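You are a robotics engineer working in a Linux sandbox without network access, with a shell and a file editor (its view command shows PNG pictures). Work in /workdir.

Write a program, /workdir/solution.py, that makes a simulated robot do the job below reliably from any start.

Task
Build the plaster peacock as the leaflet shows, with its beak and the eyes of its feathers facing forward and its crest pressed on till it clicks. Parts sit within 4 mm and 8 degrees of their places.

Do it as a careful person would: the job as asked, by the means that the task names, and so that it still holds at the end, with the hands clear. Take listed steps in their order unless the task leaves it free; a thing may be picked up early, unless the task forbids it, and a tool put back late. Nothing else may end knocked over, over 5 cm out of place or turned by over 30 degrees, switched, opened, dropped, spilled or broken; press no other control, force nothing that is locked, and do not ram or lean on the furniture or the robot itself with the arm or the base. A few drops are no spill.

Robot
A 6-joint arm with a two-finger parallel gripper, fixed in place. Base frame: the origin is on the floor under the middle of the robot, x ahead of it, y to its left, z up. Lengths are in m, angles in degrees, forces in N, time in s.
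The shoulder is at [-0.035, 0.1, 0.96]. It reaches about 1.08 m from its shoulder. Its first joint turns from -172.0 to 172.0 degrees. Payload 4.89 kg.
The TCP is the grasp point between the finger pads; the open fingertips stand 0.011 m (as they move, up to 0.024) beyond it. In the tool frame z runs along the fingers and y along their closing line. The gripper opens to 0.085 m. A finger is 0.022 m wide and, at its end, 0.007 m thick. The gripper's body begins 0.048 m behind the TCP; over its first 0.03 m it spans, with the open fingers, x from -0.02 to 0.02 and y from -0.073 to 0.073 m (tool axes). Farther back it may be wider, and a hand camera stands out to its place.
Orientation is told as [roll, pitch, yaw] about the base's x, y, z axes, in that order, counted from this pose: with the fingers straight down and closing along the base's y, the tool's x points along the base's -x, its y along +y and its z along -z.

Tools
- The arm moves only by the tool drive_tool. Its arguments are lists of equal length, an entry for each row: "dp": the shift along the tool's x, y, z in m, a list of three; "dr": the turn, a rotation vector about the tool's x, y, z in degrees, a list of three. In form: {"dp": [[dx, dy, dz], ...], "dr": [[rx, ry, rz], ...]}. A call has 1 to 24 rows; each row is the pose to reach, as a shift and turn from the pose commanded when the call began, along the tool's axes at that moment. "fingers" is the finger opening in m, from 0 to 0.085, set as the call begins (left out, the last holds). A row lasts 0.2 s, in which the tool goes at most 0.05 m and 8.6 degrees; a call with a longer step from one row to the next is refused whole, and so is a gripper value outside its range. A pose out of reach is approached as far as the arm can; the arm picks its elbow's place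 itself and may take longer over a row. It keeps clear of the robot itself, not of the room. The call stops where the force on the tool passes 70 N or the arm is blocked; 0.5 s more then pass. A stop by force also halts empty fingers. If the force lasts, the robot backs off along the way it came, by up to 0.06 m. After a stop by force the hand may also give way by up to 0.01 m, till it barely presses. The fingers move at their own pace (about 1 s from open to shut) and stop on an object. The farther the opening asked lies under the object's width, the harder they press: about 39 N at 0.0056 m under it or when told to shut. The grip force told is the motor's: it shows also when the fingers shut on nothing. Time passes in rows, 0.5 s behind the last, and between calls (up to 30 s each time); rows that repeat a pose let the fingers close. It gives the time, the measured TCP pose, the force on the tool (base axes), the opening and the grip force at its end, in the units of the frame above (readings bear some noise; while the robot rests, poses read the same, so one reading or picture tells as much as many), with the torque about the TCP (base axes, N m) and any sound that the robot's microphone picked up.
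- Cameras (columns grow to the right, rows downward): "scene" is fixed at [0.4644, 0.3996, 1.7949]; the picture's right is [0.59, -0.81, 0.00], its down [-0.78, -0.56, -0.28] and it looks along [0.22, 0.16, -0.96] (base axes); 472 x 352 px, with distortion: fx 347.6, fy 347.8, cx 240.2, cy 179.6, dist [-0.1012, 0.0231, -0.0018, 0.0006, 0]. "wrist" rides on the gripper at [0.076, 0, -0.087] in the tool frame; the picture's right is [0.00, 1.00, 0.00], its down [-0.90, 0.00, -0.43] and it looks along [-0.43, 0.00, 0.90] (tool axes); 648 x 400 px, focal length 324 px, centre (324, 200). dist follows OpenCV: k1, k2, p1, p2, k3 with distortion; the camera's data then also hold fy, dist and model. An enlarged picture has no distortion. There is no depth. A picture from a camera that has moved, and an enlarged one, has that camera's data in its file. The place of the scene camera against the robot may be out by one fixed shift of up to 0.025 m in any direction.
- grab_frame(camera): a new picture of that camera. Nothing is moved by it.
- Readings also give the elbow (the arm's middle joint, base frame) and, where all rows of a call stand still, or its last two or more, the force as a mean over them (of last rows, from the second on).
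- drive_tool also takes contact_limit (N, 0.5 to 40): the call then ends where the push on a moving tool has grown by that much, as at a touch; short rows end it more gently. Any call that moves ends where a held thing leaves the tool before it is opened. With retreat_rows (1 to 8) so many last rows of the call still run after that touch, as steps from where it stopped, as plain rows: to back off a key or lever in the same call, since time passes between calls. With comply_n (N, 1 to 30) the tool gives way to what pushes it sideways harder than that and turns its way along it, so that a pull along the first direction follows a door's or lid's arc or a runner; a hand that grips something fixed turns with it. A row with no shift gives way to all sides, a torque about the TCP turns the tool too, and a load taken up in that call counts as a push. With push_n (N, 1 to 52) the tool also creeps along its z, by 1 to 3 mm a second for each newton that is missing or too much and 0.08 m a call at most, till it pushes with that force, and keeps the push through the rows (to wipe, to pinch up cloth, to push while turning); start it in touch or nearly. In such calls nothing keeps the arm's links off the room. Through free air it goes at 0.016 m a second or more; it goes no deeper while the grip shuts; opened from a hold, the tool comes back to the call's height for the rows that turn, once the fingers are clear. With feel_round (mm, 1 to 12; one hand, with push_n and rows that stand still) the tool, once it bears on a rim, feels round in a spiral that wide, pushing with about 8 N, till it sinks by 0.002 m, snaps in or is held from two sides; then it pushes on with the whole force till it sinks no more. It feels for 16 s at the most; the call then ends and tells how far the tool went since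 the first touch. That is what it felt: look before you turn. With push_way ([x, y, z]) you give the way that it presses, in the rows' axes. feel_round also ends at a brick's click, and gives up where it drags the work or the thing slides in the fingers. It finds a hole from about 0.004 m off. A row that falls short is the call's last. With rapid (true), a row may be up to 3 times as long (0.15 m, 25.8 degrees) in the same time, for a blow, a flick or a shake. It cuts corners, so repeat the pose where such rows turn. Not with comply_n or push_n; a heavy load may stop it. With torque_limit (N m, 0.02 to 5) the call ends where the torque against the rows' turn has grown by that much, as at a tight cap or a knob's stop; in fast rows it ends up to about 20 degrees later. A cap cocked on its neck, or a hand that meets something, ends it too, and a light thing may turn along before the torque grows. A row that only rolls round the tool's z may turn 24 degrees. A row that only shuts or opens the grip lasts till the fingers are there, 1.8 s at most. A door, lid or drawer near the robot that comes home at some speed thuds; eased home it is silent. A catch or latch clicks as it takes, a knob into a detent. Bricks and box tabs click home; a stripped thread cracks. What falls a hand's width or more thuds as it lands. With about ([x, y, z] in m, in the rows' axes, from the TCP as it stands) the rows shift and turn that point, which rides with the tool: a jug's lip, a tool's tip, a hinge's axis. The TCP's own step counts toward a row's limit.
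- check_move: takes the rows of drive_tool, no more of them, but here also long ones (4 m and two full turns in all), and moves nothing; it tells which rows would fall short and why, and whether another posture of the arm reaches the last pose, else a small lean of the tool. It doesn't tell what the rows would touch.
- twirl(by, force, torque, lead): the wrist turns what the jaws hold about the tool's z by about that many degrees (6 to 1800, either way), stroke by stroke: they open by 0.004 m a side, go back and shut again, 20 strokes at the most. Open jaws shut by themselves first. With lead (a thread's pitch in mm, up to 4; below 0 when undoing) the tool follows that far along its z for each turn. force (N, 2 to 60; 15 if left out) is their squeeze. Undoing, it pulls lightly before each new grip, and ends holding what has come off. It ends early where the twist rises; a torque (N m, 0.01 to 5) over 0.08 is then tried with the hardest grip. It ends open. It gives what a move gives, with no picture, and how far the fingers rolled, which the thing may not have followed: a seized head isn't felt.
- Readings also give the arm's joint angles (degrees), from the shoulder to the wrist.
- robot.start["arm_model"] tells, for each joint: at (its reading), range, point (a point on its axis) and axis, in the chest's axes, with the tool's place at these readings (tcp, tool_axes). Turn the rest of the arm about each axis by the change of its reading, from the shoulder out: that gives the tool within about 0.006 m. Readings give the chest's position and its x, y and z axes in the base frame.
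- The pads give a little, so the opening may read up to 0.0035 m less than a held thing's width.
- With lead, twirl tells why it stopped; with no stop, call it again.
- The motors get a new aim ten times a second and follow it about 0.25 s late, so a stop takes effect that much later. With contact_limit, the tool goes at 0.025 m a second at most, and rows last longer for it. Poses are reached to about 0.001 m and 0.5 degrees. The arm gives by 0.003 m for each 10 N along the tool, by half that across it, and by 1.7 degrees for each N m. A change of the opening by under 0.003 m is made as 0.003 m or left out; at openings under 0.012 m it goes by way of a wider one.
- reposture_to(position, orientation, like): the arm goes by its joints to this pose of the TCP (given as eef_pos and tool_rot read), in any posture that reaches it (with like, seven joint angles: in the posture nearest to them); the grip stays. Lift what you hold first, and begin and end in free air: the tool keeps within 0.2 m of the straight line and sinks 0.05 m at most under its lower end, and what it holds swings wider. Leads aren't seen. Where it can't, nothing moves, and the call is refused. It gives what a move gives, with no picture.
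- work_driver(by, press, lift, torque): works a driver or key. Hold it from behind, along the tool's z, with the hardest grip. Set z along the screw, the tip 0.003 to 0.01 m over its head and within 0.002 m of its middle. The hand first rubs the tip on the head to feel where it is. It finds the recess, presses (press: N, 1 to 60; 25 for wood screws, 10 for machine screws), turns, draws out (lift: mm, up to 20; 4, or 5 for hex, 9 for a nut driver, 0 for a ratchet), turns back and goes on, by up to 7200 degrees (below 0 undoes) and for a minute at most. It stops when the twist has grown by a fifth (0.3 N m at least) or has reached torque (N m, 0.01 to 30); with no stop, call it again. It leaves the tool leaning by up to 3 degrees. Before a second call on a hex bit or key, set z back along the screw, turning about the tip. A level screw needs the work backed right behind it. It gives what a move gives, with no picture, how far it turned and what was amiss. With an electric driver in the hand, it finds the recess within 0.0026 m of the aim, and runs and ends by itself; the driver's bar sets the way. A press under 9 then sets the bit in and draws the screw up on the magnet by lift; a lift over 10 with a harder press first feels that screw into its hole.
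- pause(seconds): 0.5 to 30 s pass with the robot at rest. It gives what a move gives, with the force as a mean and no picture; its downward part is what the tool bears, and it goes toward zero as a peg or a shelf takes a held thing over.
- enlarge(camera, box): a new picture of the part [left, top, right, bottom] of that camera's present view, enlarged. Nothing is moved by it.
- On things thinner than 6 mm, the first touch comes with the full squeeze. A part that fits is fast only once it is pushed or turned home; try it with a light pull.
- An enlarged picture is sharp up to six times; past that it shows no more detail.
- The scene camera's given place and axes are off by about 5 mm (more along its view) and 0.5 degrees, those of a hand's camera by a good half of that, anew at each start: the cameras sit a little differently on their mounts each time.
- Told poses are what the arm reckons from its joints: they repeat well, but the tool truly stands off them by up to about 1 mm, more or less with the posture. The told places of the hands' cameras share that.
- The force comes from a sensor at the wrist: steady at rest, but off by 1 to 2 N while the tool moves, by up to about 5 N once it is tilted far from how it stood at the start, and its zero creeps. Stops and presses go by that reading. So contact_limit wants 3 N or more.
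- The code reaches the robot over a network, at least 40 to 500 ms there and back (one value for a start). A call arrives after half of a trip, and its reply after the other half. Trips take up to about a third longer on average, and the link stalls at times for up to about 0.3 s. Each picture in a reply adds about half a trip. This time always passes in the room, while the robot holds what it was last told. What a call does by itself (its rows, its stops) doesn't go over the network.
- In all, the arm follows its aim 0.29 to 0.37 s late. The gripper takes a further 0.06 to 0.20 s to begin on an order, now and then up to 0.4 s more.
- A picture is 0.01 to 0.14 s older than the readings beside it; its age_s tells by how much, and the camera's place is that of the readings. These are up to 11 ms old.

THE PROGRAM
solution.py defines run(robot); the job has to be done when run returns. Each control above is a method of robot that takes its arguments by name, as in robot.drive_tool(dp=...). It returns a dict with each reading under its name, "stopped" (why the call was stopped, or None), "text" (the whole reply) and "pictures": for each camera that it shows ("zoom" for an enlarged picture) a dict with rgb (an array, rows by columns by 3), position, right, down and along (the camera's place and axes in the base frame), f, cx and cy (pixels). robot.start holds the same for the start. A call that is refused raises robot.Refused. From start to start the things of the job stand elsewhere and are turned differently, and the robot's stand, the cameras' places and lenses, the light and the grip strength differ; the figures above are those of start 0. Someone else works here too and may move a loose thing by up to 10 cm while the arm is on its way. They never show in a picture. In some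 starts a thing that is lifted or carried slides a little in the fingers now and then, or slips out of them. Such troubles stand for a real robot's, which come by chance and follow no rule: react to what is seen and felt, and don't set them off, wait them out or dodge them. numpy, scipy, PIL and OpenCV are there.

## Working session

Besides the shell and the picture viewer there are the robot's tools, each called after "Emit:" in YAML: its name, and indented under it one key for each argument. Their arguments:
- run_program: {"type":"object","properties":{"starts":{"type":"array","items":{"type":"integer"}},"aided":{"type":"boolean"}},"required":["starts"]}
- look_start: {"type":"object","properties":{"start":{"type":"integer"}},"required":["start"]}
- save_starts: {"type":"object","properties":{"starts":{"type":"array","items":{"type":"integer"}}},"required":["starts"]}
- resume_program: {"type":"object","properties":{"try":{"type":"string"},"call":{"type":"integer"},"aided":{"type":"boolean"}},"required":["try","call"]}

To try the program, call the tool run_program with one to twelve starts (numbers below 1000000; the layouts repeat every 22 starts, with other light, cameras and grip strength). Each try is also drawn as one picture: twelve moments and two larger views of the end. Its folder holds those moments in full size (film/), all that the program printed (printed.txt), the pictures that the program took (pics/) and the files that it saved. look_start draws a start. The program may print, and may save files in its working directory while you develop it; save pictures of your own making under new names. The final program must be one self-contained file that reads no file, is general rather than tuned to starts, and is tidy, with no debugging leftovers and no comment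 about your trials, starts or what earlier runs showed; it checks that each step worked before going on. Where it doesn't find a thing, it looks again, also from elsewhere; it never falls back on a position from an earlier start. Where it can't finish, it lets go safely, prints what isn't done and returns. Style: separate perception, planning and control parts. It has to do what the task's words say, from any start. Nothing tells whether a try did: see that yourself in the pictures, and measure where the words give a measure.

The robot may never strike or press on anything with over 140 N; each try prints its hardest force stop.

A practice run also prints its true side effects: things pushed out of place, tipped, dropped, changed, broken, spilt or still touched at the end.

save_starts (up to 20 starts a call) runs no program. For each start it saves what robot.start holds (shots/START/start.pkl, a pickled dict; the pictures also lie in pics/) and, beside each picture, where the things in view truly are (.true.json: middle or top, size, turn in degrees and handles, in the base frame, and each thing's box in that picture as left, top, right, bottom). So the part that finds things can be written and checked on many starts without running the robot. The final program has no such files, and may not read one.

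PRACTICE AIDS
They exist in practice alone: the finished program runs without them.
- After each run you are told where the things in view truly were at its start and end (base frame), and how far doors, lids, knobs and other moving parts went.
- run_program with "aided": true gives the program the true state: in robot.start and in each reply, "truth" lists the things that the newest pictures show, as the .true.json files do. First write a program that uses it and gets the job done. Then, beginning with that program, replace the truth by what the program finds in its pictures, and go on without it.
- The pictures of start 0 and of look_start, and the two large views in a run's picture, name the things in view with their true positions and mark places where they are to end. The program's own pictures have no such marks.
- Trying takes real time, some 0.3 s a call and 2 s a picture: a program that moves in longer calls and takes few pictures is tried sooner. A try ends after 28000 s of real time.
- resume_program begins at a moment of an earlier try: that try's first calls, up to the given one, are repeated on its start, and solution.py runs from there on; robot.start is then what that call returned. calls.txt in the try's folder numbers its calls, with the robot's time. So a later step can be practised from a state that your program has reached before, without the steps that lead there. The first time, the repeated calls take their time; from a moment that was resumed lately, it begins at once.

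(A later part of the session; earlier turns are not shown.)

```bash
cd /workdir; cat src/c3_find.py src/d1_motion.py
```

```text
# ============================================================================
# Perception: finding things in pictures
# ============================================================================

Blob = namedtuple("Blob", "pixel area")


def silhouettes(picture, things, paints=None):
    """Where the things should show, with a narrow border; with `paints` only these pieces and the printed leaflet."""
    mask = np.zeros(picture.size[::-1], np.uint8)
    for thing in things + picture.hand:
        border = min(int(6 * MM * picture.pixels_per_metre(thing.middle)) + 2, 24)
        for piece in thing.kind.pieces:
            points = moved(thing.pose, piece.points)
            ahead = moved(inverse(picture.camera), points)[:, 2].mean() > 0.01
            if ahead and (paints is None or piece.paint in paints or thing.kind is LEAFLET):
                outline = cv2.convexHull(picture.project(points).astype(np.int32))
                cv2.fillConvexPoly(mask, outline, 1)
                cv2.polylines(mask, [outline], True, 1, border)
    return mask > 0


def strange_blobs(picture, paint, things):
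    """Patches of a paint that none of the things accounts for, the largest first."""
    mask = (picture.mask(paint) & ~silhouettes(picture, things, HUES)).astype(np.uint8)
    mask = cv2.morphologyEx(mask, cv2.MORPH_OPEN, np.ones((2, 2), np.uint8), anchor=(0, 0))
    _, _, stats, centres = cv2.connectedComponentsWithStats(mask)
    blobs = [Blob(centre + 1.5, area) for centre, area in zip(centres[1:], stats[1:, cv2.CC_STAT_AREA]) if area > 11]
    return sorted(blobs, key=lambda blob: -blob.area)


def sightings(picture, kind, world):
    """Points over the table where a patch of paint could be a thing of this kind, the likeliest first."""
    found = []
    for blob in strange_blobs(picture, kind.paint, world.things):
        point = picture.on_level(blob.pixel, world.level + kind.painted_centre[2] / 2)
        share = blob.area / picture.pixels_per_metre(point) ** 2 / kind.painted_area
        if 0.2 < share < 4 and world.table.look_up(world.table.outline, point) and picture.shows(blob.pixel, 8):
            found.append((abs(math.log(share)), point))
    return [point for _, point in sorted(found, key=lambda pair: pair[0])]


class Patch:
    """A coarse grid of pixels round a point, for comparing guesses at a thing with what the picture shows."""

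    def __init__(self, picture, kind, point, others):
        self.picture, self.kind = picture, kind
        middle, half = picture.project(point), 1.25 * kind.radius * picture.pixels_per_metre(point)
        grid = np.linspace(-half, half, 44)
        pixels = middle + np.stack(np.meshgrid(grid, grid), -1).reshape(-1, 2)
        pixels = pixels[picture.shows(pixels)]
        self.pixels, self.depths = pixels, picture.first_hits(pixels, others + picture.hand)[0]
        hsv = cv2.cvtColor(picture.colours(pixels[None]), cv2.COLOR_RGB2HSV)[0]
        self.seen = {piece.paint: shows_paint(piece.paint, hsv) for piece in kind.pieces}
        cells, free = tuple(pixels.astype(int).T[::-1]), ~silhouettes(picture, others, HUES)
        labels = cv2.connectedComponents((picture.mask(kind.paint) & free).astype(np.uint8))[1][cells]
        votes = np.bincount(labels, (labels > 0) / (np.sum((pixels - middle) ** 2, axis=1) / half ** 2 + 0.03), 2)
        self.free, self.own = free[cells], labels == max(votes.argmax(), 1)

    def paints(self, pose):
        depths, _, paints = self.picture.first_hits(self.pixels, [Thing(self.kind, pose)])
        return np.where(depths < self.depths, paints, "")

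    def centred(self, pose):
        """The pose shifted over the table till its paint lies where the picture has it."""
        drawn = (self.paints(pose) == self.kind.paint) & self.free
        if not drawn.any() or not self.own.any():
            return pose
        height = moved(pose, self.kind.painted_centre)[2]
        here, there = (self.picture.on_level(self.pixels[mask].mean(0), height) for mask in (drawn, self.own))
        return rigid(position=there - here) @ pose

    def agreement(self, pose):
        """The share of the pixels in which the thing at this pose shows as the picture has it."""
        paints = self.paints(pose)
        plain = (paints != "") & (paints != self.kind.paint) & ~self.seen[self.kind.paint]
        exact = np.any([(paints == paint) & seen for paint, seen in self.seen.items()], axis=0)
        return (exact.sum() + 0.6 * (plain & ~exact).sum()) / max(((paints != "") | self.own).sum(), 1)


def on_table(thing, pictures, others, reaches=(6 * MM, 3 * MM, 1.5 * MM, 1 * MM), spread=8 * MM):
    """Fits a thing that rests on something level."""
    upright = thing.kind.turned and abs(thing.pose[2, 2]) > 0.9
    spreads = (spread, spread, 0.4 * MM, 0.3, 0.3, 0.01 if upright else 8)
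    return fit(thing, pictures, others, spreads, reaches, rigid(position=thing.middle))


def recognise(kind, picture, point, level, others):
    """The thing of this kind that shows round a point, resting at a level, and its score from 0 to 1."""
    patch, pixel, guesses = Patch(picture, kind, point, others), picture.project(point), []
    for rest in kind.rests[:1] if kind is PLINTH else kind.rests:
        for yaw in range(0, 15 if kind.turned and abs(rest[2, 2]) > 0.9 else 360, 15):
            pose = standing(0, 0, level, yaw) @ rest
            centre = moved(pose, kind.painted_centre)
            pose = patch.centred(rigid(position=picture.on_level(pixel, centre[2]) - centre) @ pose)
            guesses.append((patch.agreement(pose), pose))
    starts = []
    for _, pose in sorted(guesses, key=lambda guess: -guess[0]):
        if len(starts) < 6 and all(gap(pose, other)[1] > 40 for other in starts):
            starts.append(pose)
    things = [Thing(kind, pose) for pose in starts]
    matches = [on_table(thing, [picture], others) for thing in things]
    most = max(20, *(match.expected for match in matches))
    results = [(patch.agreement(thing.pose), match, thing) for thing, match in zip(things, matches)]
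    agreement, match, thing = max(results, key=lambda result: result[0] + result[1].evidence / most / 3)
    return thing, (agreement + match.share) / 2


def find_plinth(pictures):
    """The plinth, from pictures taken at several places; None if it is in fewer than two of them."""
    marks = [(blob, picture) for picture in pictures for blob in strange_blobs(picture, PLINTH.paint, [])[:3]]
    pairs = sorted(itertools.combinations(marks, 2), key=lambda pair: -min(blob.area for blob, _ in pair))
    for (blob, picture), (other_blob, other) in pairs:
        if other is picture:
            continue
        rays = np.c_[picture.rays(blob.pixel), -other.rays(other_blob.pixel)]
        base = other.camera[:3, 3] - picture.camera[:3, 3]
        depths = np.linalg.lstsq(rays, base, rcond=None)[0]
        share = blob.area * (depths[0] / picture.f) ** 2 / PLINTH.painted_area
        if np.linalg.norm(rays @ depths - base) > 20 * MM or depths.min() < 0.1 or not 0.25 < share < 3:
            continue
        point = picture.camera[:3, 3] + rays[:, 0] * depths[0]
        plinth, _ = recognise(PLINTH, picture, point, point[2] - PLINTH.painted_centre[2], [])
        spread = (20 * MM, 20 * MM, 20 * MM, 0.01, 0.01, 8)
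        fit(plinth, pictures, [], spread, np.array([16, 12, 8, 5, 3]) * MM)
        if Patch(picture, PLINTH, point, []).agreement(plinth.pose) > 0.6:
            return plinth
    return None


def map_table(world, pictures):
    """Learns the table's colour round the plinth and marks where its top is; returns each picture's bare pixels."""
    table = world.table
    places = np.dstack([table.places(), np.full(table.usable.shape, world.level)])
    around = abs(np.linalg.norm(places - world.one_of(PLINTH).pose[:3, 3], axis=-1) - 0.17) < 0.04
    seen, bare, masks = np.zeros_like(around), np.zeros_like(around), []
    for picture in pictures:
        pixels = picture.project(places)
        cells = tuple(np.clip(pixels, 0, picture.size - 1).astype(int).transpose(2, 0, 1)[::-1])
        visible = picture.shows(pixels) & ~silhouettes(picture, world.things)[cells]
        hsv = cv2.cvtColor(picture.rgb, cv2.COLOR_RGB2HSV)
        samples = hsv[cells][visible & around]
        if len(samples) > 200:
            hue, saturation, _ = np.median(samples[samples[:, 1] >= np.median(samples[:, 1])], axis=0)
        masks.append((abs(hsv[..., 0] - hue) < 16) & (hsv[..., 1] > 0.62 * saturation))
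        seen, bare = seen | visible, bare | (visible & masks[-1][cells])
    speck = np.ones((4, 4), np.uint8)
    _, labels = cv2.connectedComponents(cv2.morphologyEx(bare.astype(np.uint8), cv2.MORPH_OPEN, speck))
    top = np.isin(labels, labels[around & (labels > 0)])
    outline = np.zeros(top.shape, np.uint8)
    cv2.fillConvexPoly(outline, cv2.convexHull(np.argwhere(top)[:, ::-1].astype(np.int32)), 1)
    table.outline = outline > 0
    table.usable = table.outline & (cv2.morphologyEx((seen & ~bare).astype(np.uint8), cv2.MORPH_OPEN, speck) == 0)
    return masks


def find_leaflet(world, pictures, bare_masks):
    """The leaflet, by the edges of its board against the bare table; None if there are none such."""
    table, corners = world.table, LEAFLET.pieces[0].points
    width, up = corners[:, 0].max(), unit(corners[corners[:, 2].argmax()] * (0, 1, 1))
    rim = [((x, 0, 0), up) for x in np.linspace(-0.95, 0.95, 20) * width]
    rim += [(up * along + (side * width, 0, 0), (-side, 0, 0)) for along in np.linspace(0.02, 0.16, 8) for side in (-1, 1)]
    points, inward = (np.array(column, float) for column in zip(*rim))
    probes = np.stack([points + 13 * MM * inward, points - 13 * MM * inward])
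    edge = cv2.morphologyEx(table.usable.astype(np.uint8), cv2.MORPH_GRADIENT, np.ones((3, 3), np.uint8)) > 0
    edge[1::2] = edge[:, 1::2] = False
    feet = np.c_[table.places()[edge], np.full(edge.sum(), world.level)]
    open_masks = [~silhouettes(picture, world.things) for picture in pictures]
    best, best_pose = 0.0, None
    for yaw in range(0, 360, 3):
        places = feet[table.look_up(table.outline, feet + moved(turn("z", yaw), (0, 0.06, 0)))]
        scores = np.zeros(len(places))
        for picture, bare, clear in zip(pictures, bare_masks, open_masks):
            pixels = picture.project(places[:, None, None] + moved(turn("z", yaw), probes))
            columns, rows = np.moveaxis(np.clip(pixels, 0, picture.size - 1).astype(int), -1, 0)
            valid, is_bare = (picture.shows(pixels) & clear[rows, columns]).all(1), bare[rows, columns]
            scores += (valid & ~is_bare[:, 0] & is_bare[:, 1]).mean(1) - (valid & is_bare[:, 0]).mean(1)
        if scores.max(initial=0) > best:
            best, best_pose = scores.max(), standing(*places[scores.argmax()], yaw)
    if best < 0.6:
        return None
    leaflet = Thing(LEAFLET, best_pose)
    on_table(leaflet, pictures, world.things, np.array([16, 10, 6]) * MM)
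    return leaflet


def seat_in_blocks(world, pictures):
    """Seats the standing feathers in their drying blocks, which are looked for under them where need be."""
    for feather in [thing for thing in world.things if thing.kind.name == "feather" and thing.pose[2, 2] > 0.9]:
        if feather.seat:
            continue
        if not block_seat(world, feather):
            tried = []
            for socket, yaw in itertools.product(BLOCK_SOCKETS, (0, 90)):
                block = Thing(BLOCK, feather.pose @ turn("z", yaw) @ inverse(socket))
                share = on_table(block, pictures, world.things, np.array([14, 8, 4, 3]) * MM).share
                holds = np.linalg.norm((block.pose @ socket - feather.pose)[:3, 3]) < 10 * MM
                tried.append((share * holds, block))
            share, block = max(tried, key=lambda pair: pair[0])
            if share > 0.55:
                overlapped = [old for old in world.all_of(BLOCK) if gap(old.pose, block.pose)[0] < 0.12]
                world.things = world.without(*overlapped) + [block]
        feather.seat = block_seat(world, feather)


def block_seat(world, feather):
    seats = (Seat(block, socket, BLOCK_DEPTH) for block in world.all_of(BLOCK) for socket in BLOCK_SOCKETS)
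    return next((seat for seat in seats if gap(seat.pose, feather.pose)[0] < 10 * MM), None)


# ============================================================================
# Planning: the arm's joints, clearances and paths
# ============================================================================

SHOULDER = np.array([0.06, 0.0, 0.96])
UPPER_ARM, FOREARM, SIDE_STEP, WRIST, TOOL = 0.425, 0.392, 0.134, 0.1, 0.242
FLANGE = rigid([[-1, 0, 0], [0, 0, 1], [0, 1, 0]])
JOINT_RANGES = np.array([(-165, -90, 16, -60, 25, -171), (165, 107, 150, 265, 155, 171)])
AMPLE = 20 * MM


def joints_for(tool, slack=0.0):
    """The joint angles, elbow up, that put the tool there; None where it is out of reach."""
    wrist = tool[:3, 3] - TOOL * tool[:3, 2] - SHOULDER
    span = math.hypot(wrist[0], wrist[1])
    if span < 1.5 * SIDE_STEP:
        return None
    pan = math.degrees(math.atan2(wrist[1], wrist[0]) - math.asin(SIDE_STEP / span))
    back = turn("z", -pan)[:3, :3]
    axes, wrist = back @ tool[:3, :3], back @ wrist
    pitch, swing = math.atan2(-axes[0, 2], -axes[2, 2]), math.acos(min(max(axes[1, 2], -1), 1))
    out, up = wrist[0] - WRIST * math.cos(pitch), wrist[2] + WRIST * math.sin(pitch)
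    cosine = (out ** 2 + up ** 2 - UPPER_ARM ** 2 - FOREARM ** 2) / (2 * UPPER_ARM * FOREARM)
    if abs(cosine) > 1:
        return None
    elbow = math.acos(cosine)
    lift = math.atan2(out, up) - math.atan2(FOREARM * math.sin(elbow), UPPER_ARM + FOREARM * cosine)
    side = np.array([math.cos(pitch), 0, -math.sin(pitch)]) @ axes
    joints = np.r_[pan, np.degrees([lift, elbow, lift + elbow - pitch, swing, math.atan2(side[1], -side[0])])]
    return joints if ((joints > JOINT_RANGES[0] - slack) & (joints < JOINT_RANGES[1] + slack)).all() else None


def arm_line(joints):
    """Points along the middle of the arm, from the shoulder to the wrist."""
    lift, fore, pitch = np.radians([joints[1], joints[1] + joints[2], joints[1] + joints[2] - joints[3]])
    links = [(0, 0, 0), (UPPER_ARM * np.sin(lift), 0, UPPER_ARM * np.cos(lift)),
             (FOREARM * np.sin(fore), 0, FOREARM * np.cos(fore)), (0, SIDE_STEP, 0),
             (WRIST * np.cos(pitch), 0, -WRIST * np.sin(pitch))]
    return SHOULDER + moved(turn("z", joints[0]), np.cumsum(links, axis=0))


def tool_at(joints):
    return (rigid(position=arm_line(joints)[-1]) @ turn("z", joints[0]) @ turn("y", joints[1] + joints[2] - joints[3])
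            @ turn("x", -joints[4]) @ turn("y", joints[5]) @ FLANGE @ shift(z=TOOL))


def box_distances(points, boxes):
    """From each point to the nearest of the boxes."""
    outside = np.maximum(np.maximum(boxes[0] - points[:, None], points[:, None] - boxes[1]), 0)
    return np.sqrt(np.einsum("ijk,ijk->ij", outside, outside).min(1))


class Room:
    """The table and the things on it, for telling how far the arm keeps off them (AMPLE at most)."""

    CELL = 24 * MM

    def __init__(self, things, level):
        self.level = level
        self.points = np.vstack([[(0, 0, -1)]] + [moved(thing.pose, thing.kind.skin) for thing in things])
        grid = np.floor(self.points / self.CELL)
        _, first, self.cell_of = np.unique(grid @ (1e6, 1e3, 1), return_index=True, return_inverse=True)
        self.cells = (grid[first] + 0.5) * self.CELL

    def tree(self):
        return cKDTree(self.points)

    def round_hand(self, tool, opening):
        boxes, back = hand_boxes(round(opening, 3)), inverse(tool)
        lowest = moved(tool, boxes.mean(0))[:, 2] - (boxes[1] - boxes[0]) @ abs(tool[2, :3]) / 2 - self.level
        lowest[:2] = 2 * lowest[:2] + 2 * MM
        cells = moved(back, self.cells)
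        close = np.linalg.norm(cells - (0.01, 0, -0.08), axis=1) < 0.19
        close[close] = box_distances(cells[close], boxes) < AMPLE + self.CELL * 0.87
        return box_distances(moved(back, self.points[close[self.cell_of]]), boxes).min(initial=min(AMPLE, *lowest))

    def round_arm(self, tool, joints):
        line = np.r_[arm_line(joints)[1:], moved(tool, [(0, 0, -0.2)])]
        links, offsets = np.diff(line, axis=0), self.cells[:, None] - line[:-1]
        shares = np.clip((offsets * links).sum(2) / (links * links).sum(1), 0, 1)
        nearest = np.linalg.norm(offsets - shares[..., None] * links, axis=2).min()
        return min(nearest - self.CELL / 2, line[:, 2].min() - self.level) - 0.068

    def round_thing(self, kind, pose):
        """Leaves the table out."""
        return min(AMPLE, self.tree.query(moved(pose, kind.skin), distance_upper_bound=AMPLE)[0].min())

    def round_robot(self, joints, opening, load=None):
        """`load` is the kind of a held thing and its pose in the tool frame."""
        tool = tool_at(joints)
        free = min(self.round_hand(tool, opening), self.round_arm(tool, joints))
        if load and free > 0:
            kind, pose = load[0], tool @ load[1]
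            free = min(free, self.round_thing(kind, pose), moved(pose, kind.points)[:, 2].min() - self.level)
        return free


def joint_rows(start, end, stride):
    """Joint angles on the straight way between two postures; the tool moves `stride` at most from each to the next."""
    tools = [tool_at(joints) for joints in np.linspace(start, end, 7)]
    longest = max(max(far, angle * 0.0054) for far, angle in map(gap, tools, tools[1:]))
    return np.linspace(start, end, int(6.3 * longest / stride) + 2)[1:]


def raised(tool, height):
    """The posture with the tool that much higher, drawn in toward the shoulder as far as need be."""
    inward = unit((SHOULDER - tool[:3, 3]) * (1, 1, 0))
    postures = (joints_for(rigid(position=UP * height + inward * draw) @ tool, 5) for draw in np.arange(0, 0.3, 0.02))
    return next((joints for joints in postures if joints is not None), None)


def plan_path(room, start, goal, opening, load=None):
    """The postures to pass on the way between two poses of the tool, the goal's last."""
    ends = [joints_for(start, 12), joints_for(goal, 3)]
    if ends[0] is None or ends[1] is None:
        raise NoWay("a pose is out of reach")
    tight = [(tool[:3, 3], room.round_robot(joints, opening, load)) for tool, joints in zip((start, goal), ends)]

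    def clear(a, b):
        for joints in joint_rows(a, b, 14 * MM):
            at = tool_at(joints)[:3, 3]
            need = min(AMPLE - MM, *(0.7 * free + 0.1 * np.linalg.norm(at - end) - MM for end, free in tight))
            if room.round_robot(joints, opening, load) < need:
                return False
        return True

    if clear(*ends):
        return ends[1:]
    heights = (0.0, 0.04, 0.08, 0.13, 0.2, 0.3)
    ups = [[(height, joints) for height in heights if (joints := raised(tool, height)) is not None
            and clear(end, joints)] for tool, end in zip((start, goal), ends)]
    for (_, a), (_, b) in sorted(itertools.product(*ups), key=lambda pair: pair[0][0] + pair[1][0]):
        if clear(a, b):
            return [a, b, ends[1]]
    for (_, a), (_, b) in itertools.product(ups[0][-1:], ups[1][-1:]):
        above = [np.r_[joints[0], -5, 90, 85, 90, joints[5]] for joints in (a, b)]
        if clear(a, above[0]) and clear(*above) and clear(above[1], b):
            return [a, *above, b, ends[1]]
    raise NoWay("no free path")


def view_pose(target, distance, bearing, tilt, roll=0.0):
    """The tool pose whose camera looks at the target along a bearing, `tilt` degrees from straight down."""
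    camera = standing(*target, bearing) @ turn("y", 180 - tilt) @ turn("z", 90 + roll) @ shift(z=-distance)
    return camera @ inverse(CAMERA)


def around_shoulder(reach, azimuth, height):
    return moved(standing(*SHOULDER[:2], height, azimuth), (reach, 0, 0))


def overviews(azimuth, level):
    """Three high views that cover the table within reach, round a direction from the shoulder."""
    for side in (-1, 0, 1):
        target = around_shoulder(0.9, azimuth + 17 * side, level)
        sight = target - around_shoulder(0.42, azimuth + 30 * side, level + 0.53)
        yield view_pose(target, np.linalg.norm(sight), heading(sight), lean(-unit(sight)))


def close_views(azimuth, level):
    """Steeper views, from other sides, into what the overviews leave hidden."""
    for reach, side, swing in ((0.85, 0, 0), (0.85, 22, -45), (0.85, -22, 45), (0.85, -22, -25), (0.85, 22, 25),
                               (0.62, 35, 0), (0.62, 0, 0), (0.62, -35, 0), (0.8, 0, 70), (0.8, 0, -70)):
        yield view_pose(around_shoulder(reach, azimuth + side, level), 0.42, azimuth + side + swing, 24)


def calibration_views(target):
    """Views of a point from several sides and distances, two of them rolled."""
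    azimuth = heading(target - SHOULDER)
    for distance, swing, tilt, roll in ((0.25, 0, 30, 0), (0.3, -60, 35, 0), (0.4, 0, 35, -80), (0.3, 60, 35, 0),
                                        (0.3, 0, 30, 80)):
        yield view_pose(target, distance, azimuth + swing, tilt, roll)
```

```bash
cd /workdir; cat src/d2_grips.py
```

```text
# ============================================================================
# Planning: grips, and how to bring a part to its seat
# ============================================================================

STAND_OFF = 55 * MM
HOVER = 25 * MM


class Grip:
    """The tool's pose in a thing's frame, and the thing's width between the pads."""

    def __init__(self, kind, tool, width, cost=0.0):
        self.kind, self.tool, self.width, self.cost = kind, tool, width, cost
        self.opening = min(width + 22 * MM, WIDEST)

    def shows_peg(self):
        """Whether the camera can see the end of the thing's peg, if it has one."""
        camera = (self.tool @ CAMERA)[:3, 3]
        to_peg = unit(camera * (1, 1, 0)) * 5.5 * MM + UP * 3 * MM - camera
        depth = min(piece.ray_depths(camera, unit(to_peg)[None])[0] for piece in self.kind.pieces)
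        in_view = unit(to_peg) @ (self.tool @ CAMERA)[:3, 2] > 0.92
        return not self.kind.pegged or (in_view and depth > np.linalg.norm(to_peg) - 6 * MM)

    def poses(self, pose, way_out):
        """Tool poses at a thing: gripping it, backed off from it, and drawing it out."""
        tool = pose @ self.tool
        return [tool, rigid(position=way_out) @ tool, tool @ shift(z=-STAND_OFF),
                rigid(position=way_out / 2) @ tool, tool @ shift(z=-STAND_OFF / 2)]

    def clearances(self, room, poses):
        yield room.round_hand(poses[0], self.width)
        for tool in poses:
            yield room.round_hand(tool, self.opening)


@functools.lru_cache(maxsize=None)
def grips_of(kind):
    """All grips in which the pads close squarely on a pinch and nothing else of the hand touches."""
    grips = []
    for pinch, side in itertools.product(kind.pinches, (1, -1)):
        line = side * np.array(pinch.line, float)
        down = unit(line * line[2] - UP)
        base = rigid(np.c_[np.cross(line, down), line, down], np.array(pinch.middle) * MM)
        for angle, (rank, (x, z)) in itertools.product(range(-180, 180, 10), enumerate(pinch.spots)):
            tool = base @ turn("y", angle) @ shift(-x * MM, 0, -z * MM)
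            local = moved(inverse(tool), kind.skin)
            between_pads = local[(abs(local[:, 0]) < 11 * MM) & (abs(local[:, 2] - 4 * MM) < 19 * MM), 1]
            width, offset = np.ptp(between_pads), (between_pads.max() + between_pads.min()) / 2
            cost = pinch.cost + 0.1 * rank + 0.6 * min(abs(angle) / 45, 2) ** 2
            grip, local = Grip(kind, tool @ shift(y=offset), width, cost), local - (0, offset, 0)
            passing = np.vstack([local + UP * back for back in (0, 0.02, 0.04)])
            if (abs(offset) < 2 * MM and width < WIDEST - 10 * MM
                    and box_distances(local, hand_boxes(round(width, 3))[:, 2:]).min() > 1.5 * MM
                    and box_distances(passing, hand_boxes(round(grip.opening, 3))).min() > 4 * MM):
                grips.append(grip)
    return sorted(grips, key=lambda grip: grip.cost)


class Stop:
    """A pose in which a thing rests, on the table or in a seat."""

    def __init__(self, pose, seat=None, cost=0.0):
        self.pose, self.seat, self.cost = pose, seat, cost
        self.way_out = pose[:3, 2] * (seat.depth + HOVER) if seat else UP * 1.5 * HOVER


def berth_merit(room, grip, pose, way_out, least, slack=0.0):
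    """How well the arm can grip a thing at a pose and draw it out; None if it keeps less than `least` off things."""
    downward = -pose[2, :3] @ grip.tool[:3, 2]
    if downward < 0.4:
        return None
    poses = grip.poses(pose, way_out)
    postures = list(itertools.takewhile(lambda joints: joints is not None, (joints_for(p, slack) for p in poses)))
    if len(postures) < len(poses) or np.ptp(postures, axis=0).max() > 60:
        return None
    free = AMPLE
    for clearance in itertools.chain(grip.clearances(room, poses), map(room.round_arm, poses[:3], postures)):
        free = min(free, clearance)
        if free < least:
            return None
    return min(free / (12 * MM), 1) + min(np.min(postures, axis=0)[2], 36) / 40 + downward


class Transfer:
    """Ways to bring a thing to one of its goals, if need be by putting it down and gripping it anew."""

    def __init__(self, world, thing, goals, keep_free=()):
        self.world, self.thing, self.goals, self.keep_free = world, thing, goals, list(keep_free)
        self.room = Room(world.without(thing), world.level)
        self.berths = {}

    def berth(self, grip, stop, taking=False):
        """The merit of a grip at a stop and the thing's pose there, or None."""
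        if stop.seat and not taking and (not grip.shows_peg or (stop in self.goals and grip.cost > 1.6)):
            return None
        if (grip, stop) not in self.berths:
            least, slack = (4 * MM, 0) if grip in grips_of(grip.kind) else (2 * MM, 3)
            merits = [(berth_merit(self.room, grip, pose, stop.way_out, least, slack), pose)
                      for pose in grip.kind.spun(stop.pose)]
            self.berths[grip, stop] = max(((merit - stop.cost, pose) for merit, pose in merits if merit is not None),
                                          key=lambda berth: berth[0], default=None)
        return self.berths[grip, stop]

    def rests(self):
        """Where the thing can be put down for a while."""
        kind, world = self.thing.kind, self.world
        if kind.name == "feather":
            seats = [Seat(block, socket @ turn("z", yaw), BLOCK_DEPTH) for block in world.all_of(BLOCK)
                     for socket in BLOCK_SOCKETS if world.vacant(block.pose @ socket, self.thing)
                     for yaw in (0, 90, 180, 270)]
            return [Stop(seat.pose, seat) for seat in seats]
        rests = kind.rests if self.thing.pose[2, 2] < -0.7 else kind.rests[:1]
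        return [Stop(standing(x, y, world.level, yaw) @ rest, cost=cost + (rest is not rests[0]))
                for x, y, cost in free_spots(world, self.thing, self.keep_free) for rest in rests
                for yaw in range(0, 30 if kind.turned and rest is rests[0] else 360, 30)]

    def stages(self):
        """The goals, then the rests that are one grip away from these, and so on."""
        stops = self.goals
        for _ in range(2):
            yield stops
            onward = (grip for grip in grips_of(self.thing.kind) if any(self.berth(grip, stop) for stop in stops))
            onward = list(itertools.islice(onward, 12 if stops is self.goals else 120))
            stops = [rest for rest in self.rests if any(self.berth(grip, rest) for grip in onward)]
        yield stops

    def best(self, offers):
        """From (merit, grip) pairs the best that leads on: how many rests it needs, its merit, grip and stop."""
        for detours, stops in enumerate(self.stages()):
            options = []
            for merit, grip in sorted(offers, key=lambda offer: -offer[0]):
                berths = [(berth, stop) for stop in stops if (berth := self.berth(grip, stop))]
                if berths:
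                    (there, pose), stop = max(berths, key=lambda pair: pair[0][0])
                    options.append((detours, merit + there, grip, Stop(pose, stop.seat)))
                if len(options) == 8:
                    break
            if options:
                return max(options, key=lambda option: option[1])
        return None

    def pick(self, avoid=()):
        """The best way from where the thing lies: rests needed, merit, grip, and the thing's pose for that grip."""
        here = Stop(self.thing.pose, self.thing.seat)
        offers = [(berth[0] - grip.cost - sum(grip is bad for bad in avoid), grip) for grip in grips_of(self.thing.kind)
                  if (berth := self.berth(grip, here, taking=True))]
        best = self.best(offers)
        return best and (*best[:3], self.berth(best[2], here, taking=True)[1])

    def drop(self, grip):
        """The stop to bring the thing to in the grip that it has; any rest where none leads on."""
        best = self.best([(0, grip)]) or Transfer(self.world, self.thing, self.rests).best([(0, grip)])
        return best and best[3]


def free_spots(world, thing, keep_free, count=3):
    """Roomy places on the table within easy reach: x, y and a cost."""
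    room = world.table.room(world.without(thing) + keep_free)
    places = world.table.places().reshape(-1, 2)
    reach = np.linalg.norm(places - SHOULDER[:2], axis=1)
    costs = (12 * np.maximum(0.11 - room.ravel(), 0) + 8 * np.maximum(abs(reach - 0.66) - 0.14, 0)
             + 0.5 * np.linalg.norm(places - thing.middle[:2], axis=1))
    costs[room.ravel() < thing.kind.radius + 10 * MM] = np.inf
    spots = []
    while len(spots) < count and np.isfinite(costs.min()):
        spots.append((*places[costs.argmin()], costs.min()))
        costs[np.linalg.norm(places - spots[-1][:2], axis=1) < 0.12] = np.inf
    return spots


# ============================================================================
# Planning: where the plinth has to stand for the arm to reach all its seats
# ============================================================================

def finished_layout():
    """All parts with their poses on the plinth, in the order of the steps."""
    poses, layout = {PLINTH: np.eye(4)}, []
    for step in STEPS:
        for place in step.places:
            poses[step.kind] = poses[step.host] @ place
            layout.append((step, Thing(step.kind, poses[step.kind])))
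    return layout


@functools.lru_cache(maxsize=None)
def seat_grips(index):
    """Good grips for a part of the finished layout that keep the hand off the earlier parts, with the part's pose."""
    layout = finished_layout()
    step, part = layout[index]
    earlier = [other for at, (its, other) in enumerate(layout) if at < index or (at > index and its is step)]
    room, found = Room(earlier + [Thing(PLINTH, np.eye(4))], 0.0), []
    for grip, pose in itertools.product(grips_of(step.kind), step.kind.spun(part.pose)[::2]):
        poses = grip.poses(pose, pose[:3, 2] * (step.depth + HOVER))
        if grip.cost < 0.45 and grip.shows_peg and poses[0][2, 2] < -0.4 and all(
                clearance > 5 * MM for clearance in grip.clearances(room, poses)):
            found.append((grip, pose))
    return found[:24]


class Site:
    """Tells whether the rest of the peacock can be built with the plinth at a pose, and how to slide it there."""

    STRIDE, SWING, SPAN = 15 * MM, 10, 16

    def __init__(self, world, ignored=()):
        self.world, self.plinth = world, world.one_of(PLINTH)
        self.loose = [thing for thing in world.without(self.plinth, *ignored) if not world.built_in(thing)]
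        self.tasks, gone = [], set()
        for index, (step, part) in enumerate(finished_layout()):
            if world.open_seats(step) is None or world.open_seats(step):
                around = [thing for thing in self.loose if thing.kind not in gone]
                self.tasks.append((index, step, Room(around, world.level)))
            if part.pose[0, 3] >= 0:
                gone.add(step.kind)

    def serves(self, site, least, slack):
        for task in list(self.tasks):
            index, step, room = task
            options = [(grip, site @ pose) for grip, pose in seat_grips(index)]
            pose = options[0][1]
            way_out = pose[:3, 2] * (step.depth + HOVER)
            if (all(berth_merit(room, grip, at, way_out, least, slack) is None for grip, at in options) or
                    min(room.round_thing(step.kind, at) for at in (pose, rigid(position=way_out) @ pose)) < least):
                self.tasks.sort(key=lambda other: other is not task)
                return False
        return True

    def slide(self, least, slack, longest):
        """The grip and the plinth's poses on the shortest slide to a place that serves, or None."""
        table, start = self.world.table, self.plinth.pose
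        room, rim = table.room(self.loose), PLINTH.pieces[2].points
        rim = rim[rim[:, 2] == 0]

        def pose_of(state):
            return standing(*(start[:3, 3] + (state[0] * self.STRIDE, state[1] * self.STRIDE, 0)),
                            heading(start[:, 0]) + state[2] * self.SWING)

        def clearance(state):
            return table.look_up(room, moved(pose_of(state), rim)).min()

        shifts, swings = np.arange(-self.SPAN, self.SPAN + 1), np.arange(-18, 19)
        offsets = np.stack(np.meshgrid(shifts, shifts, indexing="ij"), -1)[:, :, None] * self.STRIDE
        free = np.stack([table.look_up(room, moved(pose_of((0, 0, swing)), rim)[:, :2] + offsets).min(-1)
                         for swing in swings], -1)
        margin = min(9 * MM, clearance((0, 0, 0)) - MM)
        states = np.stack(np.meshgrid(shifts, shifts, swings, indexing="ij"), -1).reshape(-1, 3)
        lengths, parents = shortest_ways(free > margin, 1 + 60 * np.maximum(AMPLE - free, 0), len(states) // 2)
        around = Room(self.loose, self.world.level)
        for node in np.argsort(lengths):
            if lengths[node] * self.STRIDE > longest:
                return None
            if node == len(states) // 2 or states[node, :2].sum() % 2 or free.flat[node] < 9 * MM:
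                continue
            if self.serves(pose_of(states[node]), least, slack):
                way = [node]
                while parents[way[0]] >= 0:
                    way.insert(0, parents[way[0]])
                poses = [pose_of(state) for state in straightened(
                    states[way], lambda state: clearance(state) >= min(free.flat[way].min(), 15 * MM) - 0.5 * MM)]
                grip = next((grip for grip in grips_of(PLINTH) if can_slide(around, grip, poses)), None)
                if grip:
                    return grip, poses
        return None


def shortest_ways(open_cells, weights, source):
    """Dijkstra's lengths and parents over the open cells of a grid."""
    numbers = np.arange(open_cells.size).reshape(open_cells.shape)
    padded = np.pad(np.where(open_cells, numbers, -1), 1, constant_values=-1)
    links = []
    for step in itertools.product((-1, 0, 1), repeat=3):
        others = np.roll(padded, step, (0, 1, 2))[1:-1, 1:-1, 1:-1]
        linked = open_cells & (others >= 0) & any(step)
        links.append((weights[linked] * np.linalg.norm(step), others[linked], numbers[linked]))
    costs, sources, targets = map(np.concatenate, zip(*links))
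    return dijkstra(coo_matrix((costs, (sources, targets)), (numbers.size,) * 2).tocsr(),
                    indices=source, return_predecessors=True)


def straightened(way, allowed):
    """States half a cell apart along a way through a grid, with its corners cut where that is allowed."""
    states, at = [way[0]], 0
    while at < len(way) - 1:
        for to in range(len(way) - 1, at, -1):
            line = np.linspace(way[at], way[to], 2 * abs(way[to] - way[at]).max() + 1)[1:]
            if to == at + 1 or all(map(allowed, line)):
                break
        states.extend(line)
        at = to
    return states


def can_slide(room, grip, poses):
    tools = [pose @ grip.tool for pose in poses]
    if any(berth_merit(room, grip, pose, UP * 5 * MM, 6 * MM) is None for pose in (poses[0], poses[-1])):
        return False
    postures = [joints_for(tool) for tool in tools]
    return (all(joints is not None for joints in postures) and abs(np.diff(postures, axis=0)).max() < 30
            and all(room.round_robot(joints, grip.width) > 5 * MM for joints in postures)
            and Room([], room.level).round_hand(tools[0], grip.opening) > 5 * MM)


def plan_slide(world):
    """None if the plinth can stay; else the grip, its poses on the way, and the parts to clear away first."""
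    if Site(world).serves(world.one_of(PLINTH).pose, 6 * MM, 0):
        return None
    small = [thing for thing in world.things if thing.kind in (BODY, NECK, CREST) and not thing.seat]
    for least, slack, longest in ((11 * MM, -6, 0.3), (8 * MM, -2, 0.7)):
        for count in range(len(small) + 1):
            for ignored in itertools.combinations(small, count):
                slide = Site(world, ignored).slide(least, slack, longest)
                if slide:
                    return (*slide, list(ignored))
    return None
```

```bash
cd /workdir; cat src/e_control.py src/f_rig.py src/g_scout.py; for f in debug exp5 load draw show sub mk; do echo "#### $f"; cat dev/$f.py; done
```

```text
# ============================================================================
# Control: the arm, the fingers and the hand's camera
# ============================================================================

class Arm:
    """Moves the tool. Rows are counted from the measured pose, so each call also takes up what the last one lacked."""

    def __init__(self, robot):
        self.robot, self.correction = robot, np.eye(4)
        self.note(robot.start)
        self.mount = inverse(self.pose) @ told_camera(robot.start["pictures"]["wrist"])

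    def note(self, reply):
        axes = Rotation.from_euler("xyz", reply["tool_rot"], degrees=True).as_matrix() * (-1, 1, -1)
        self.pose, self.width = rigid(axes, reply["eef_pos"]), reply["gripper_width"]
        self.squeeze, self.text = reply["finger_force"], reply["text"]
        self.force = np.array(reply.get("mean force", reply["force"]))
        return reply["stopped"]

    def follow(self, poses, **options):
        """Runs through the poses, a row for each; returns why it was stopped, or None."""
        for first in range(0, len(poses), 22):
            steps = np.array([untwist(inverse(self.pose) @ pose) for pose in poses[first:first + 22]])
            try:
                stopped = self.note(self.robot.drive_tool(dp=steps[:, :3].tolist(), dr=steps[:, 3:].tolist(), **options))
            except self.robot.Refused as refusal:
                raise Trouble(f"a move was refused: {refusal}") from refusal
            if stopped:
                return stopped
        return None

    def line(self, goal, stride=15 * MM, **options):
        far, angle = gap(self.pose, goal)
        count = int(max(far / stride, angle / 4)) + 1
        return self.follow([between(self.pose, goal, row / count) for row in range(1, count + 1)] + [goal], **options)

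    def sweep(self, postures, **options):
        """Goes by the joints through the postures, halting at each."""
        for posture in postures:
            start = joints_for(self.pose, 30)
            if abs(posture - start).max() < 0.5:
                continue
            rows = joint_rows(start, posture, 36 * MM)
            rows = [(start + rows[0]) / 2, *rows[:-1], posture - (rows[0] - start) / 3, posture, posture]
            stopped = self.follow([tool_at(joints) for joints in rows], **options)
            if stopped or gap(self.pose, tool_at(posture))[0] > 10 * MM:
                raise Trouble(f"the arm was held up: {stopped or 'it fell short'}")

    def fingers(self, opening):
        self.note(self.robot.drive_tool(dp=[[0, 0, 0]] * 2, dr=[[0, 0, 0]] * 2, fingers=opening))

    def picture(self, points=None, box=(0, 0, 648, 400)):
        """A picture of the hand's camera, enlarged to the points if some are given."""
        if points is not None:
            local = moved(inverse(self.pose @ self.mount @ self.correction), points)
            flat = np.clip((324, 200) + 324 * local[:, :2] / np.maximum(local[:, 2:], 0.02), 0, (648, 400))
            half = np.clip(((np.ptp(flat, axis=0) + 12) / (648, 400)).max(), 1 / 6, 1) * np.array([324, 200])
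            middle = np.clip((flat.min(0) + flat.max(0)) / 2, half, (648, 400) - half)
            box = (*(middle - half), *(middle + half))
        data = self.robot.enlarge(camera="wrist", box=[int(round(edge)) for edge in box])["pictures"]["zoom"]
        hand = Thing(hand_kind(round(self.width, 3)), self.pose)
        return Picture(data, self.pose @ self.mount, self.correction, hand)


class Rig:
    """The arm among the things, and the thing that it holds."""

    def __init__(self, robot):
        self.arm, self.world = Arm(robot), World()
        self.held = self.grip = None

    def track(self):
        if self.held:
            self.held.pose = self.arm.pose @ inverse(self.grip.tool)

    def go(self, tool, opening=None):
        """Travels to a pose on a free path; empty fingers may take a new opening on the way."""
        load = self.held and (self.held.kind, inverse(self.grip.tool))
        room = Room(self.world.without(self.held), self.world.level)
        postures = plan_path(room, self.arm.pose, tool, max(opening or 0, self.arm.width), load)
        if opening and abs(opening - self.arm.width) > 3 * MM:
            self.arm.fingers(opening)
        self.arm.sweep(postures)

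    def look(self, points=None):
        self.track()
        return self.arm.picture(points)

    def views(self, poses):
        """Goes to each of the poses that it can get to."""
        for pose in poses:
            try:
                self.go(pose, None if self.held else WIDEST)
            except NoWay:
                continue
            yield pose


# ============================================================================
# The job: looking for things
# ============================================================================

WANTED = {kind: len(step.places) for kind in (PINK, PURPLE, YELLOW, GREEN, BODY, NECK, CREST)
          for step in STEPS if step.kind is kind}
SURE = 0.72


class Scout:
    """Takes the hand's camera round and keeps the world up to date."""

    def __init__(self, rig):
        self.rig, self.world, self.azimuth = rig, rig.world, 0.0

    def first_look(self, scene):
        """Finds the plinth, the table and the leaflet, beginning in the direction that the scene camera watches."""
        world = self.world
        world.level = SHOULDER[2] - 0.22
        watched = heading(Picture(scene, told_camera(scene)).on_level(np.array(scene["rgb"].shape[1::-1]) / 2, world.level)
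                          - SHOULDER)
        for offset in (0, 45, -45, 90, -90):
            pictures = self.overview(watched + offset)
            plinth = find_plinth(pictures)
            if plinth:
                break
        else:
            raise Trouble("the plinth is not to be seen")
        world.things, world.level = [plinth], plinth.pose[2, 3]
        self.azimuth = heading(plinth.middle - SHOULDER)
        leaflet = find_leaflet(world, pictures, map_table(world, pictures))
        if not leaflet:
            pictures += self.overview(self.azimuth + 8)
            leaflet = find_leaflet(world, pictures, map_table(world, pictures))
        world.things += [leaflet] if leaflet else []
        self.calibrate(plinth)

    def overview(self, azimuth):
        return [self.rig.look() for _ in self.rig.views(overviews(azimuth, self.world.level))]

    def calibrate(self, plinth):
        fan = moved(plinth.pose, PLINTH.painted_centre)
        window = fan + box_corners([-0.05] * 3, [0.05] * 3)
        pictures = [self.rig.look(window) for _ in self.rig.views(calibration_views(fan))]
        self.rig.arm.correction = calibrate(plinth, pictures, self.world.things)
        self.world.level = plinth.pose[2, 3]

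    def missing(self):
        return [kind for kind, count in WANTED.items() if len(self.world.all_of(kind)) < count]

    def survey(self):
        """Finds all loose parts anew, and the drying blocks under the feathers."""
        world, rig, pictures = self.world, self.rig, []
        poses = [*overviews(self.azimuth, world.level)][::-1] + [*close_views(self.azimuth, world.level)]
        for _ in rig.views(poses):
            pictures.append(rig.look())
            if len(pictures) == 1:
                world.things = [thing for thing in world.things if thing.kind not in WANTED or thing is rig.held
                                or world.built_in(thing)]
            self.pick_out(pictures[-1])
            if len(pictures) >= 3 and not self.missing():
                break
        seat_in_blocks(world, pictures)
        map_table(world, pictures)

    def pick_out(self, picture):
        """Looks closely at each patch of paint that could be a missing part."""
        for kind in self.missing():
            for point in sightings(picture, kind, self.world)[:4]:
                if kind in self.missing():
                    closer = self.rig.look(point + box_corners([-kind.radius] * 3, [kind.radius] * 3))
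                    thing, score = recognise(kind, closer, point, self.world.level, self.world.things)
                    if score > SURE:
                        self.world.things.append(thing)
#### debug


import pickle as _pk,time as _tm
np.set_printoptions(precision=2,suppress=True,linewidth=200)
SC=np.array([1e3]*3+[1]*3);LOG=[];RIGS=[];T0=_tm.time()
_init=Rig.__init__
def _i(s,robot): _init(s,robot);RIGS.append(s)
Rig.__init__=_i
_look=Rig.look
def _l(s,points=None):
    import sys
    p=_look(s,points);name=sys._getframe(1).f_code.co_name
    LOG.append((name,cv2.imencode('.png',(p.rgb*255+.5).astype(np.uint8))[1],p.camera,p.f,p.centre,s.arm.pose,s.arm.width,[(str(t),t.pose) for t in s.world.things],p.told));p.index=len(LOG)-1
    return p
Rig.look=_l
_rec=recognise
REC=[]
def recognise(kind,picture,point,level,others):
    t,sc=_rec(kind,picture,point,level,others);REC.append((picture.index,str(t),point,level,[(str(o),o.pose) for o in others]))
    print(f'  #{picture.index} recognise {t} {sc:.2f} at {t.middle*1e3} yaw {heading(t.pose[:,0]):.0f} up {t.pose[2,2]:.2f}');return t,sc
def dump():
    w=RIGS[0].world
    _pk.dump(LOG,open('log.pkl','wb'));_pk.dump((REC,[(str(t),t.pose) for t in w.things],w.level,np.packbits(w.table.usable),np.packbits(w.table.outline),RIGS[0].arm.correction),open('world.pkl','wb'))
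#### exp5
exec_debug=1
def run(robot):
    rig=Rig(robot);sc=Scout(rig)
    try:
        sc.first_look(robot.start['pictures']['scene']);sc.survey()
        print('missing',[k.paint for k in sc.missing()],'blocks',len(rig.world.all_of(BLOCK)),'seated',sum(bool(t.seat) for t in rig.world.things),'leaflet',len(rig.world.all_of(LEAFLET)),'pics',len(LOG),'%.0fs'%(_tm.time()-T0))
    finally: dump()
#### load
import glob,pickle,sys,time,os
for _f in sorted(glob.glob('/workdir/src/*.py')): exec(compile(open(_f).read(),_f,'exec'))
np.set_printoptions(precision=2,suppress=True,linewidth=170)
sys.path.insert(0,'/workdir');from mont import mont
SC=np.array([1e3]*3+[1]*3)
#### draw
def as_picture(l):
    name,rgb,cam,f,c,tool,width,poses=l[:8]
    if rgb.ndim<3: rgb=cv2.imdecode(rgb,1)
    d=dict(rgb=rgb,position=cam[:3,3],right=cam[:3,0],down=cam[:3,1],along=cam[:3,2],f=f,cx=c[0],cy=c[1])
    p=Picture(d,cam,np.eye(4),Thing(hand_kind(round(width,3)),tool));p.rgb=rgb.astype(np.float32)/255
    return p
def kind_of(n):
    n=n.split()[0];return dict(plinth=PLINTH,body=BODY,neck=NECK,crest=CREST,block=BLOCK,leaflet=LEAFLET,green=GREEN,yellow=YELLOW,pink=PINK,purple=PURPLE)[n]
def draw(p,things,scale=1,title=''):
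    im=cv2.resize((p.rgb[:,:,::-1]*255).astype(np.uint8),None,fx=scale,fy=scale,interpolation=cv2.INTER_CUBIC)
    for t in things:
        if (moved(inverse(p.camera),t.middle)[2]<.03): continue
        e=Edges(t,p,things,MM)
        for (x,y),s in zip(e.pixels*scale,e.seen): cv2.circle(im,(int(x),int(y)),1,(0,255,0) if s else (0,0,255),-1)
    cv2.putText(im,title,(4,16),0,.55,(0,0,255),2)
    return im
#### show
exec(open('/workdir/dev/load.py').read());exec(open('/workdir/dev/draw.py').read())
log=pickle.load(open(sys.argv[1]+'/log.pkl','rb'))
print([(i,l[0]) for i,l in enumerate(log)])
idx=[int(a) for a in sys.argv[2:]]
if idx: cv2.imwrite('m0.png',mont([draw(as_picture(log[i]),[Thing(kind_of(n),p) for n,p in log[i][7]],1,f'{i} {log[i][0]}') for i in idx],3))
#### sub
def sub(f,*pairs):
    s=open(f).read()
    for a,b in pairs:
        assert a in s,(f,a)
        s=s.replace(a,b)
    open(f,'w').write(s)
#### mk
import sys,glob
src=''.join(open(f).read() for f in sorted(glob.glob('/workdir/src/*.py'))+sys.argv[1:])
open('/workdir/solution.py','w').write(src)
```

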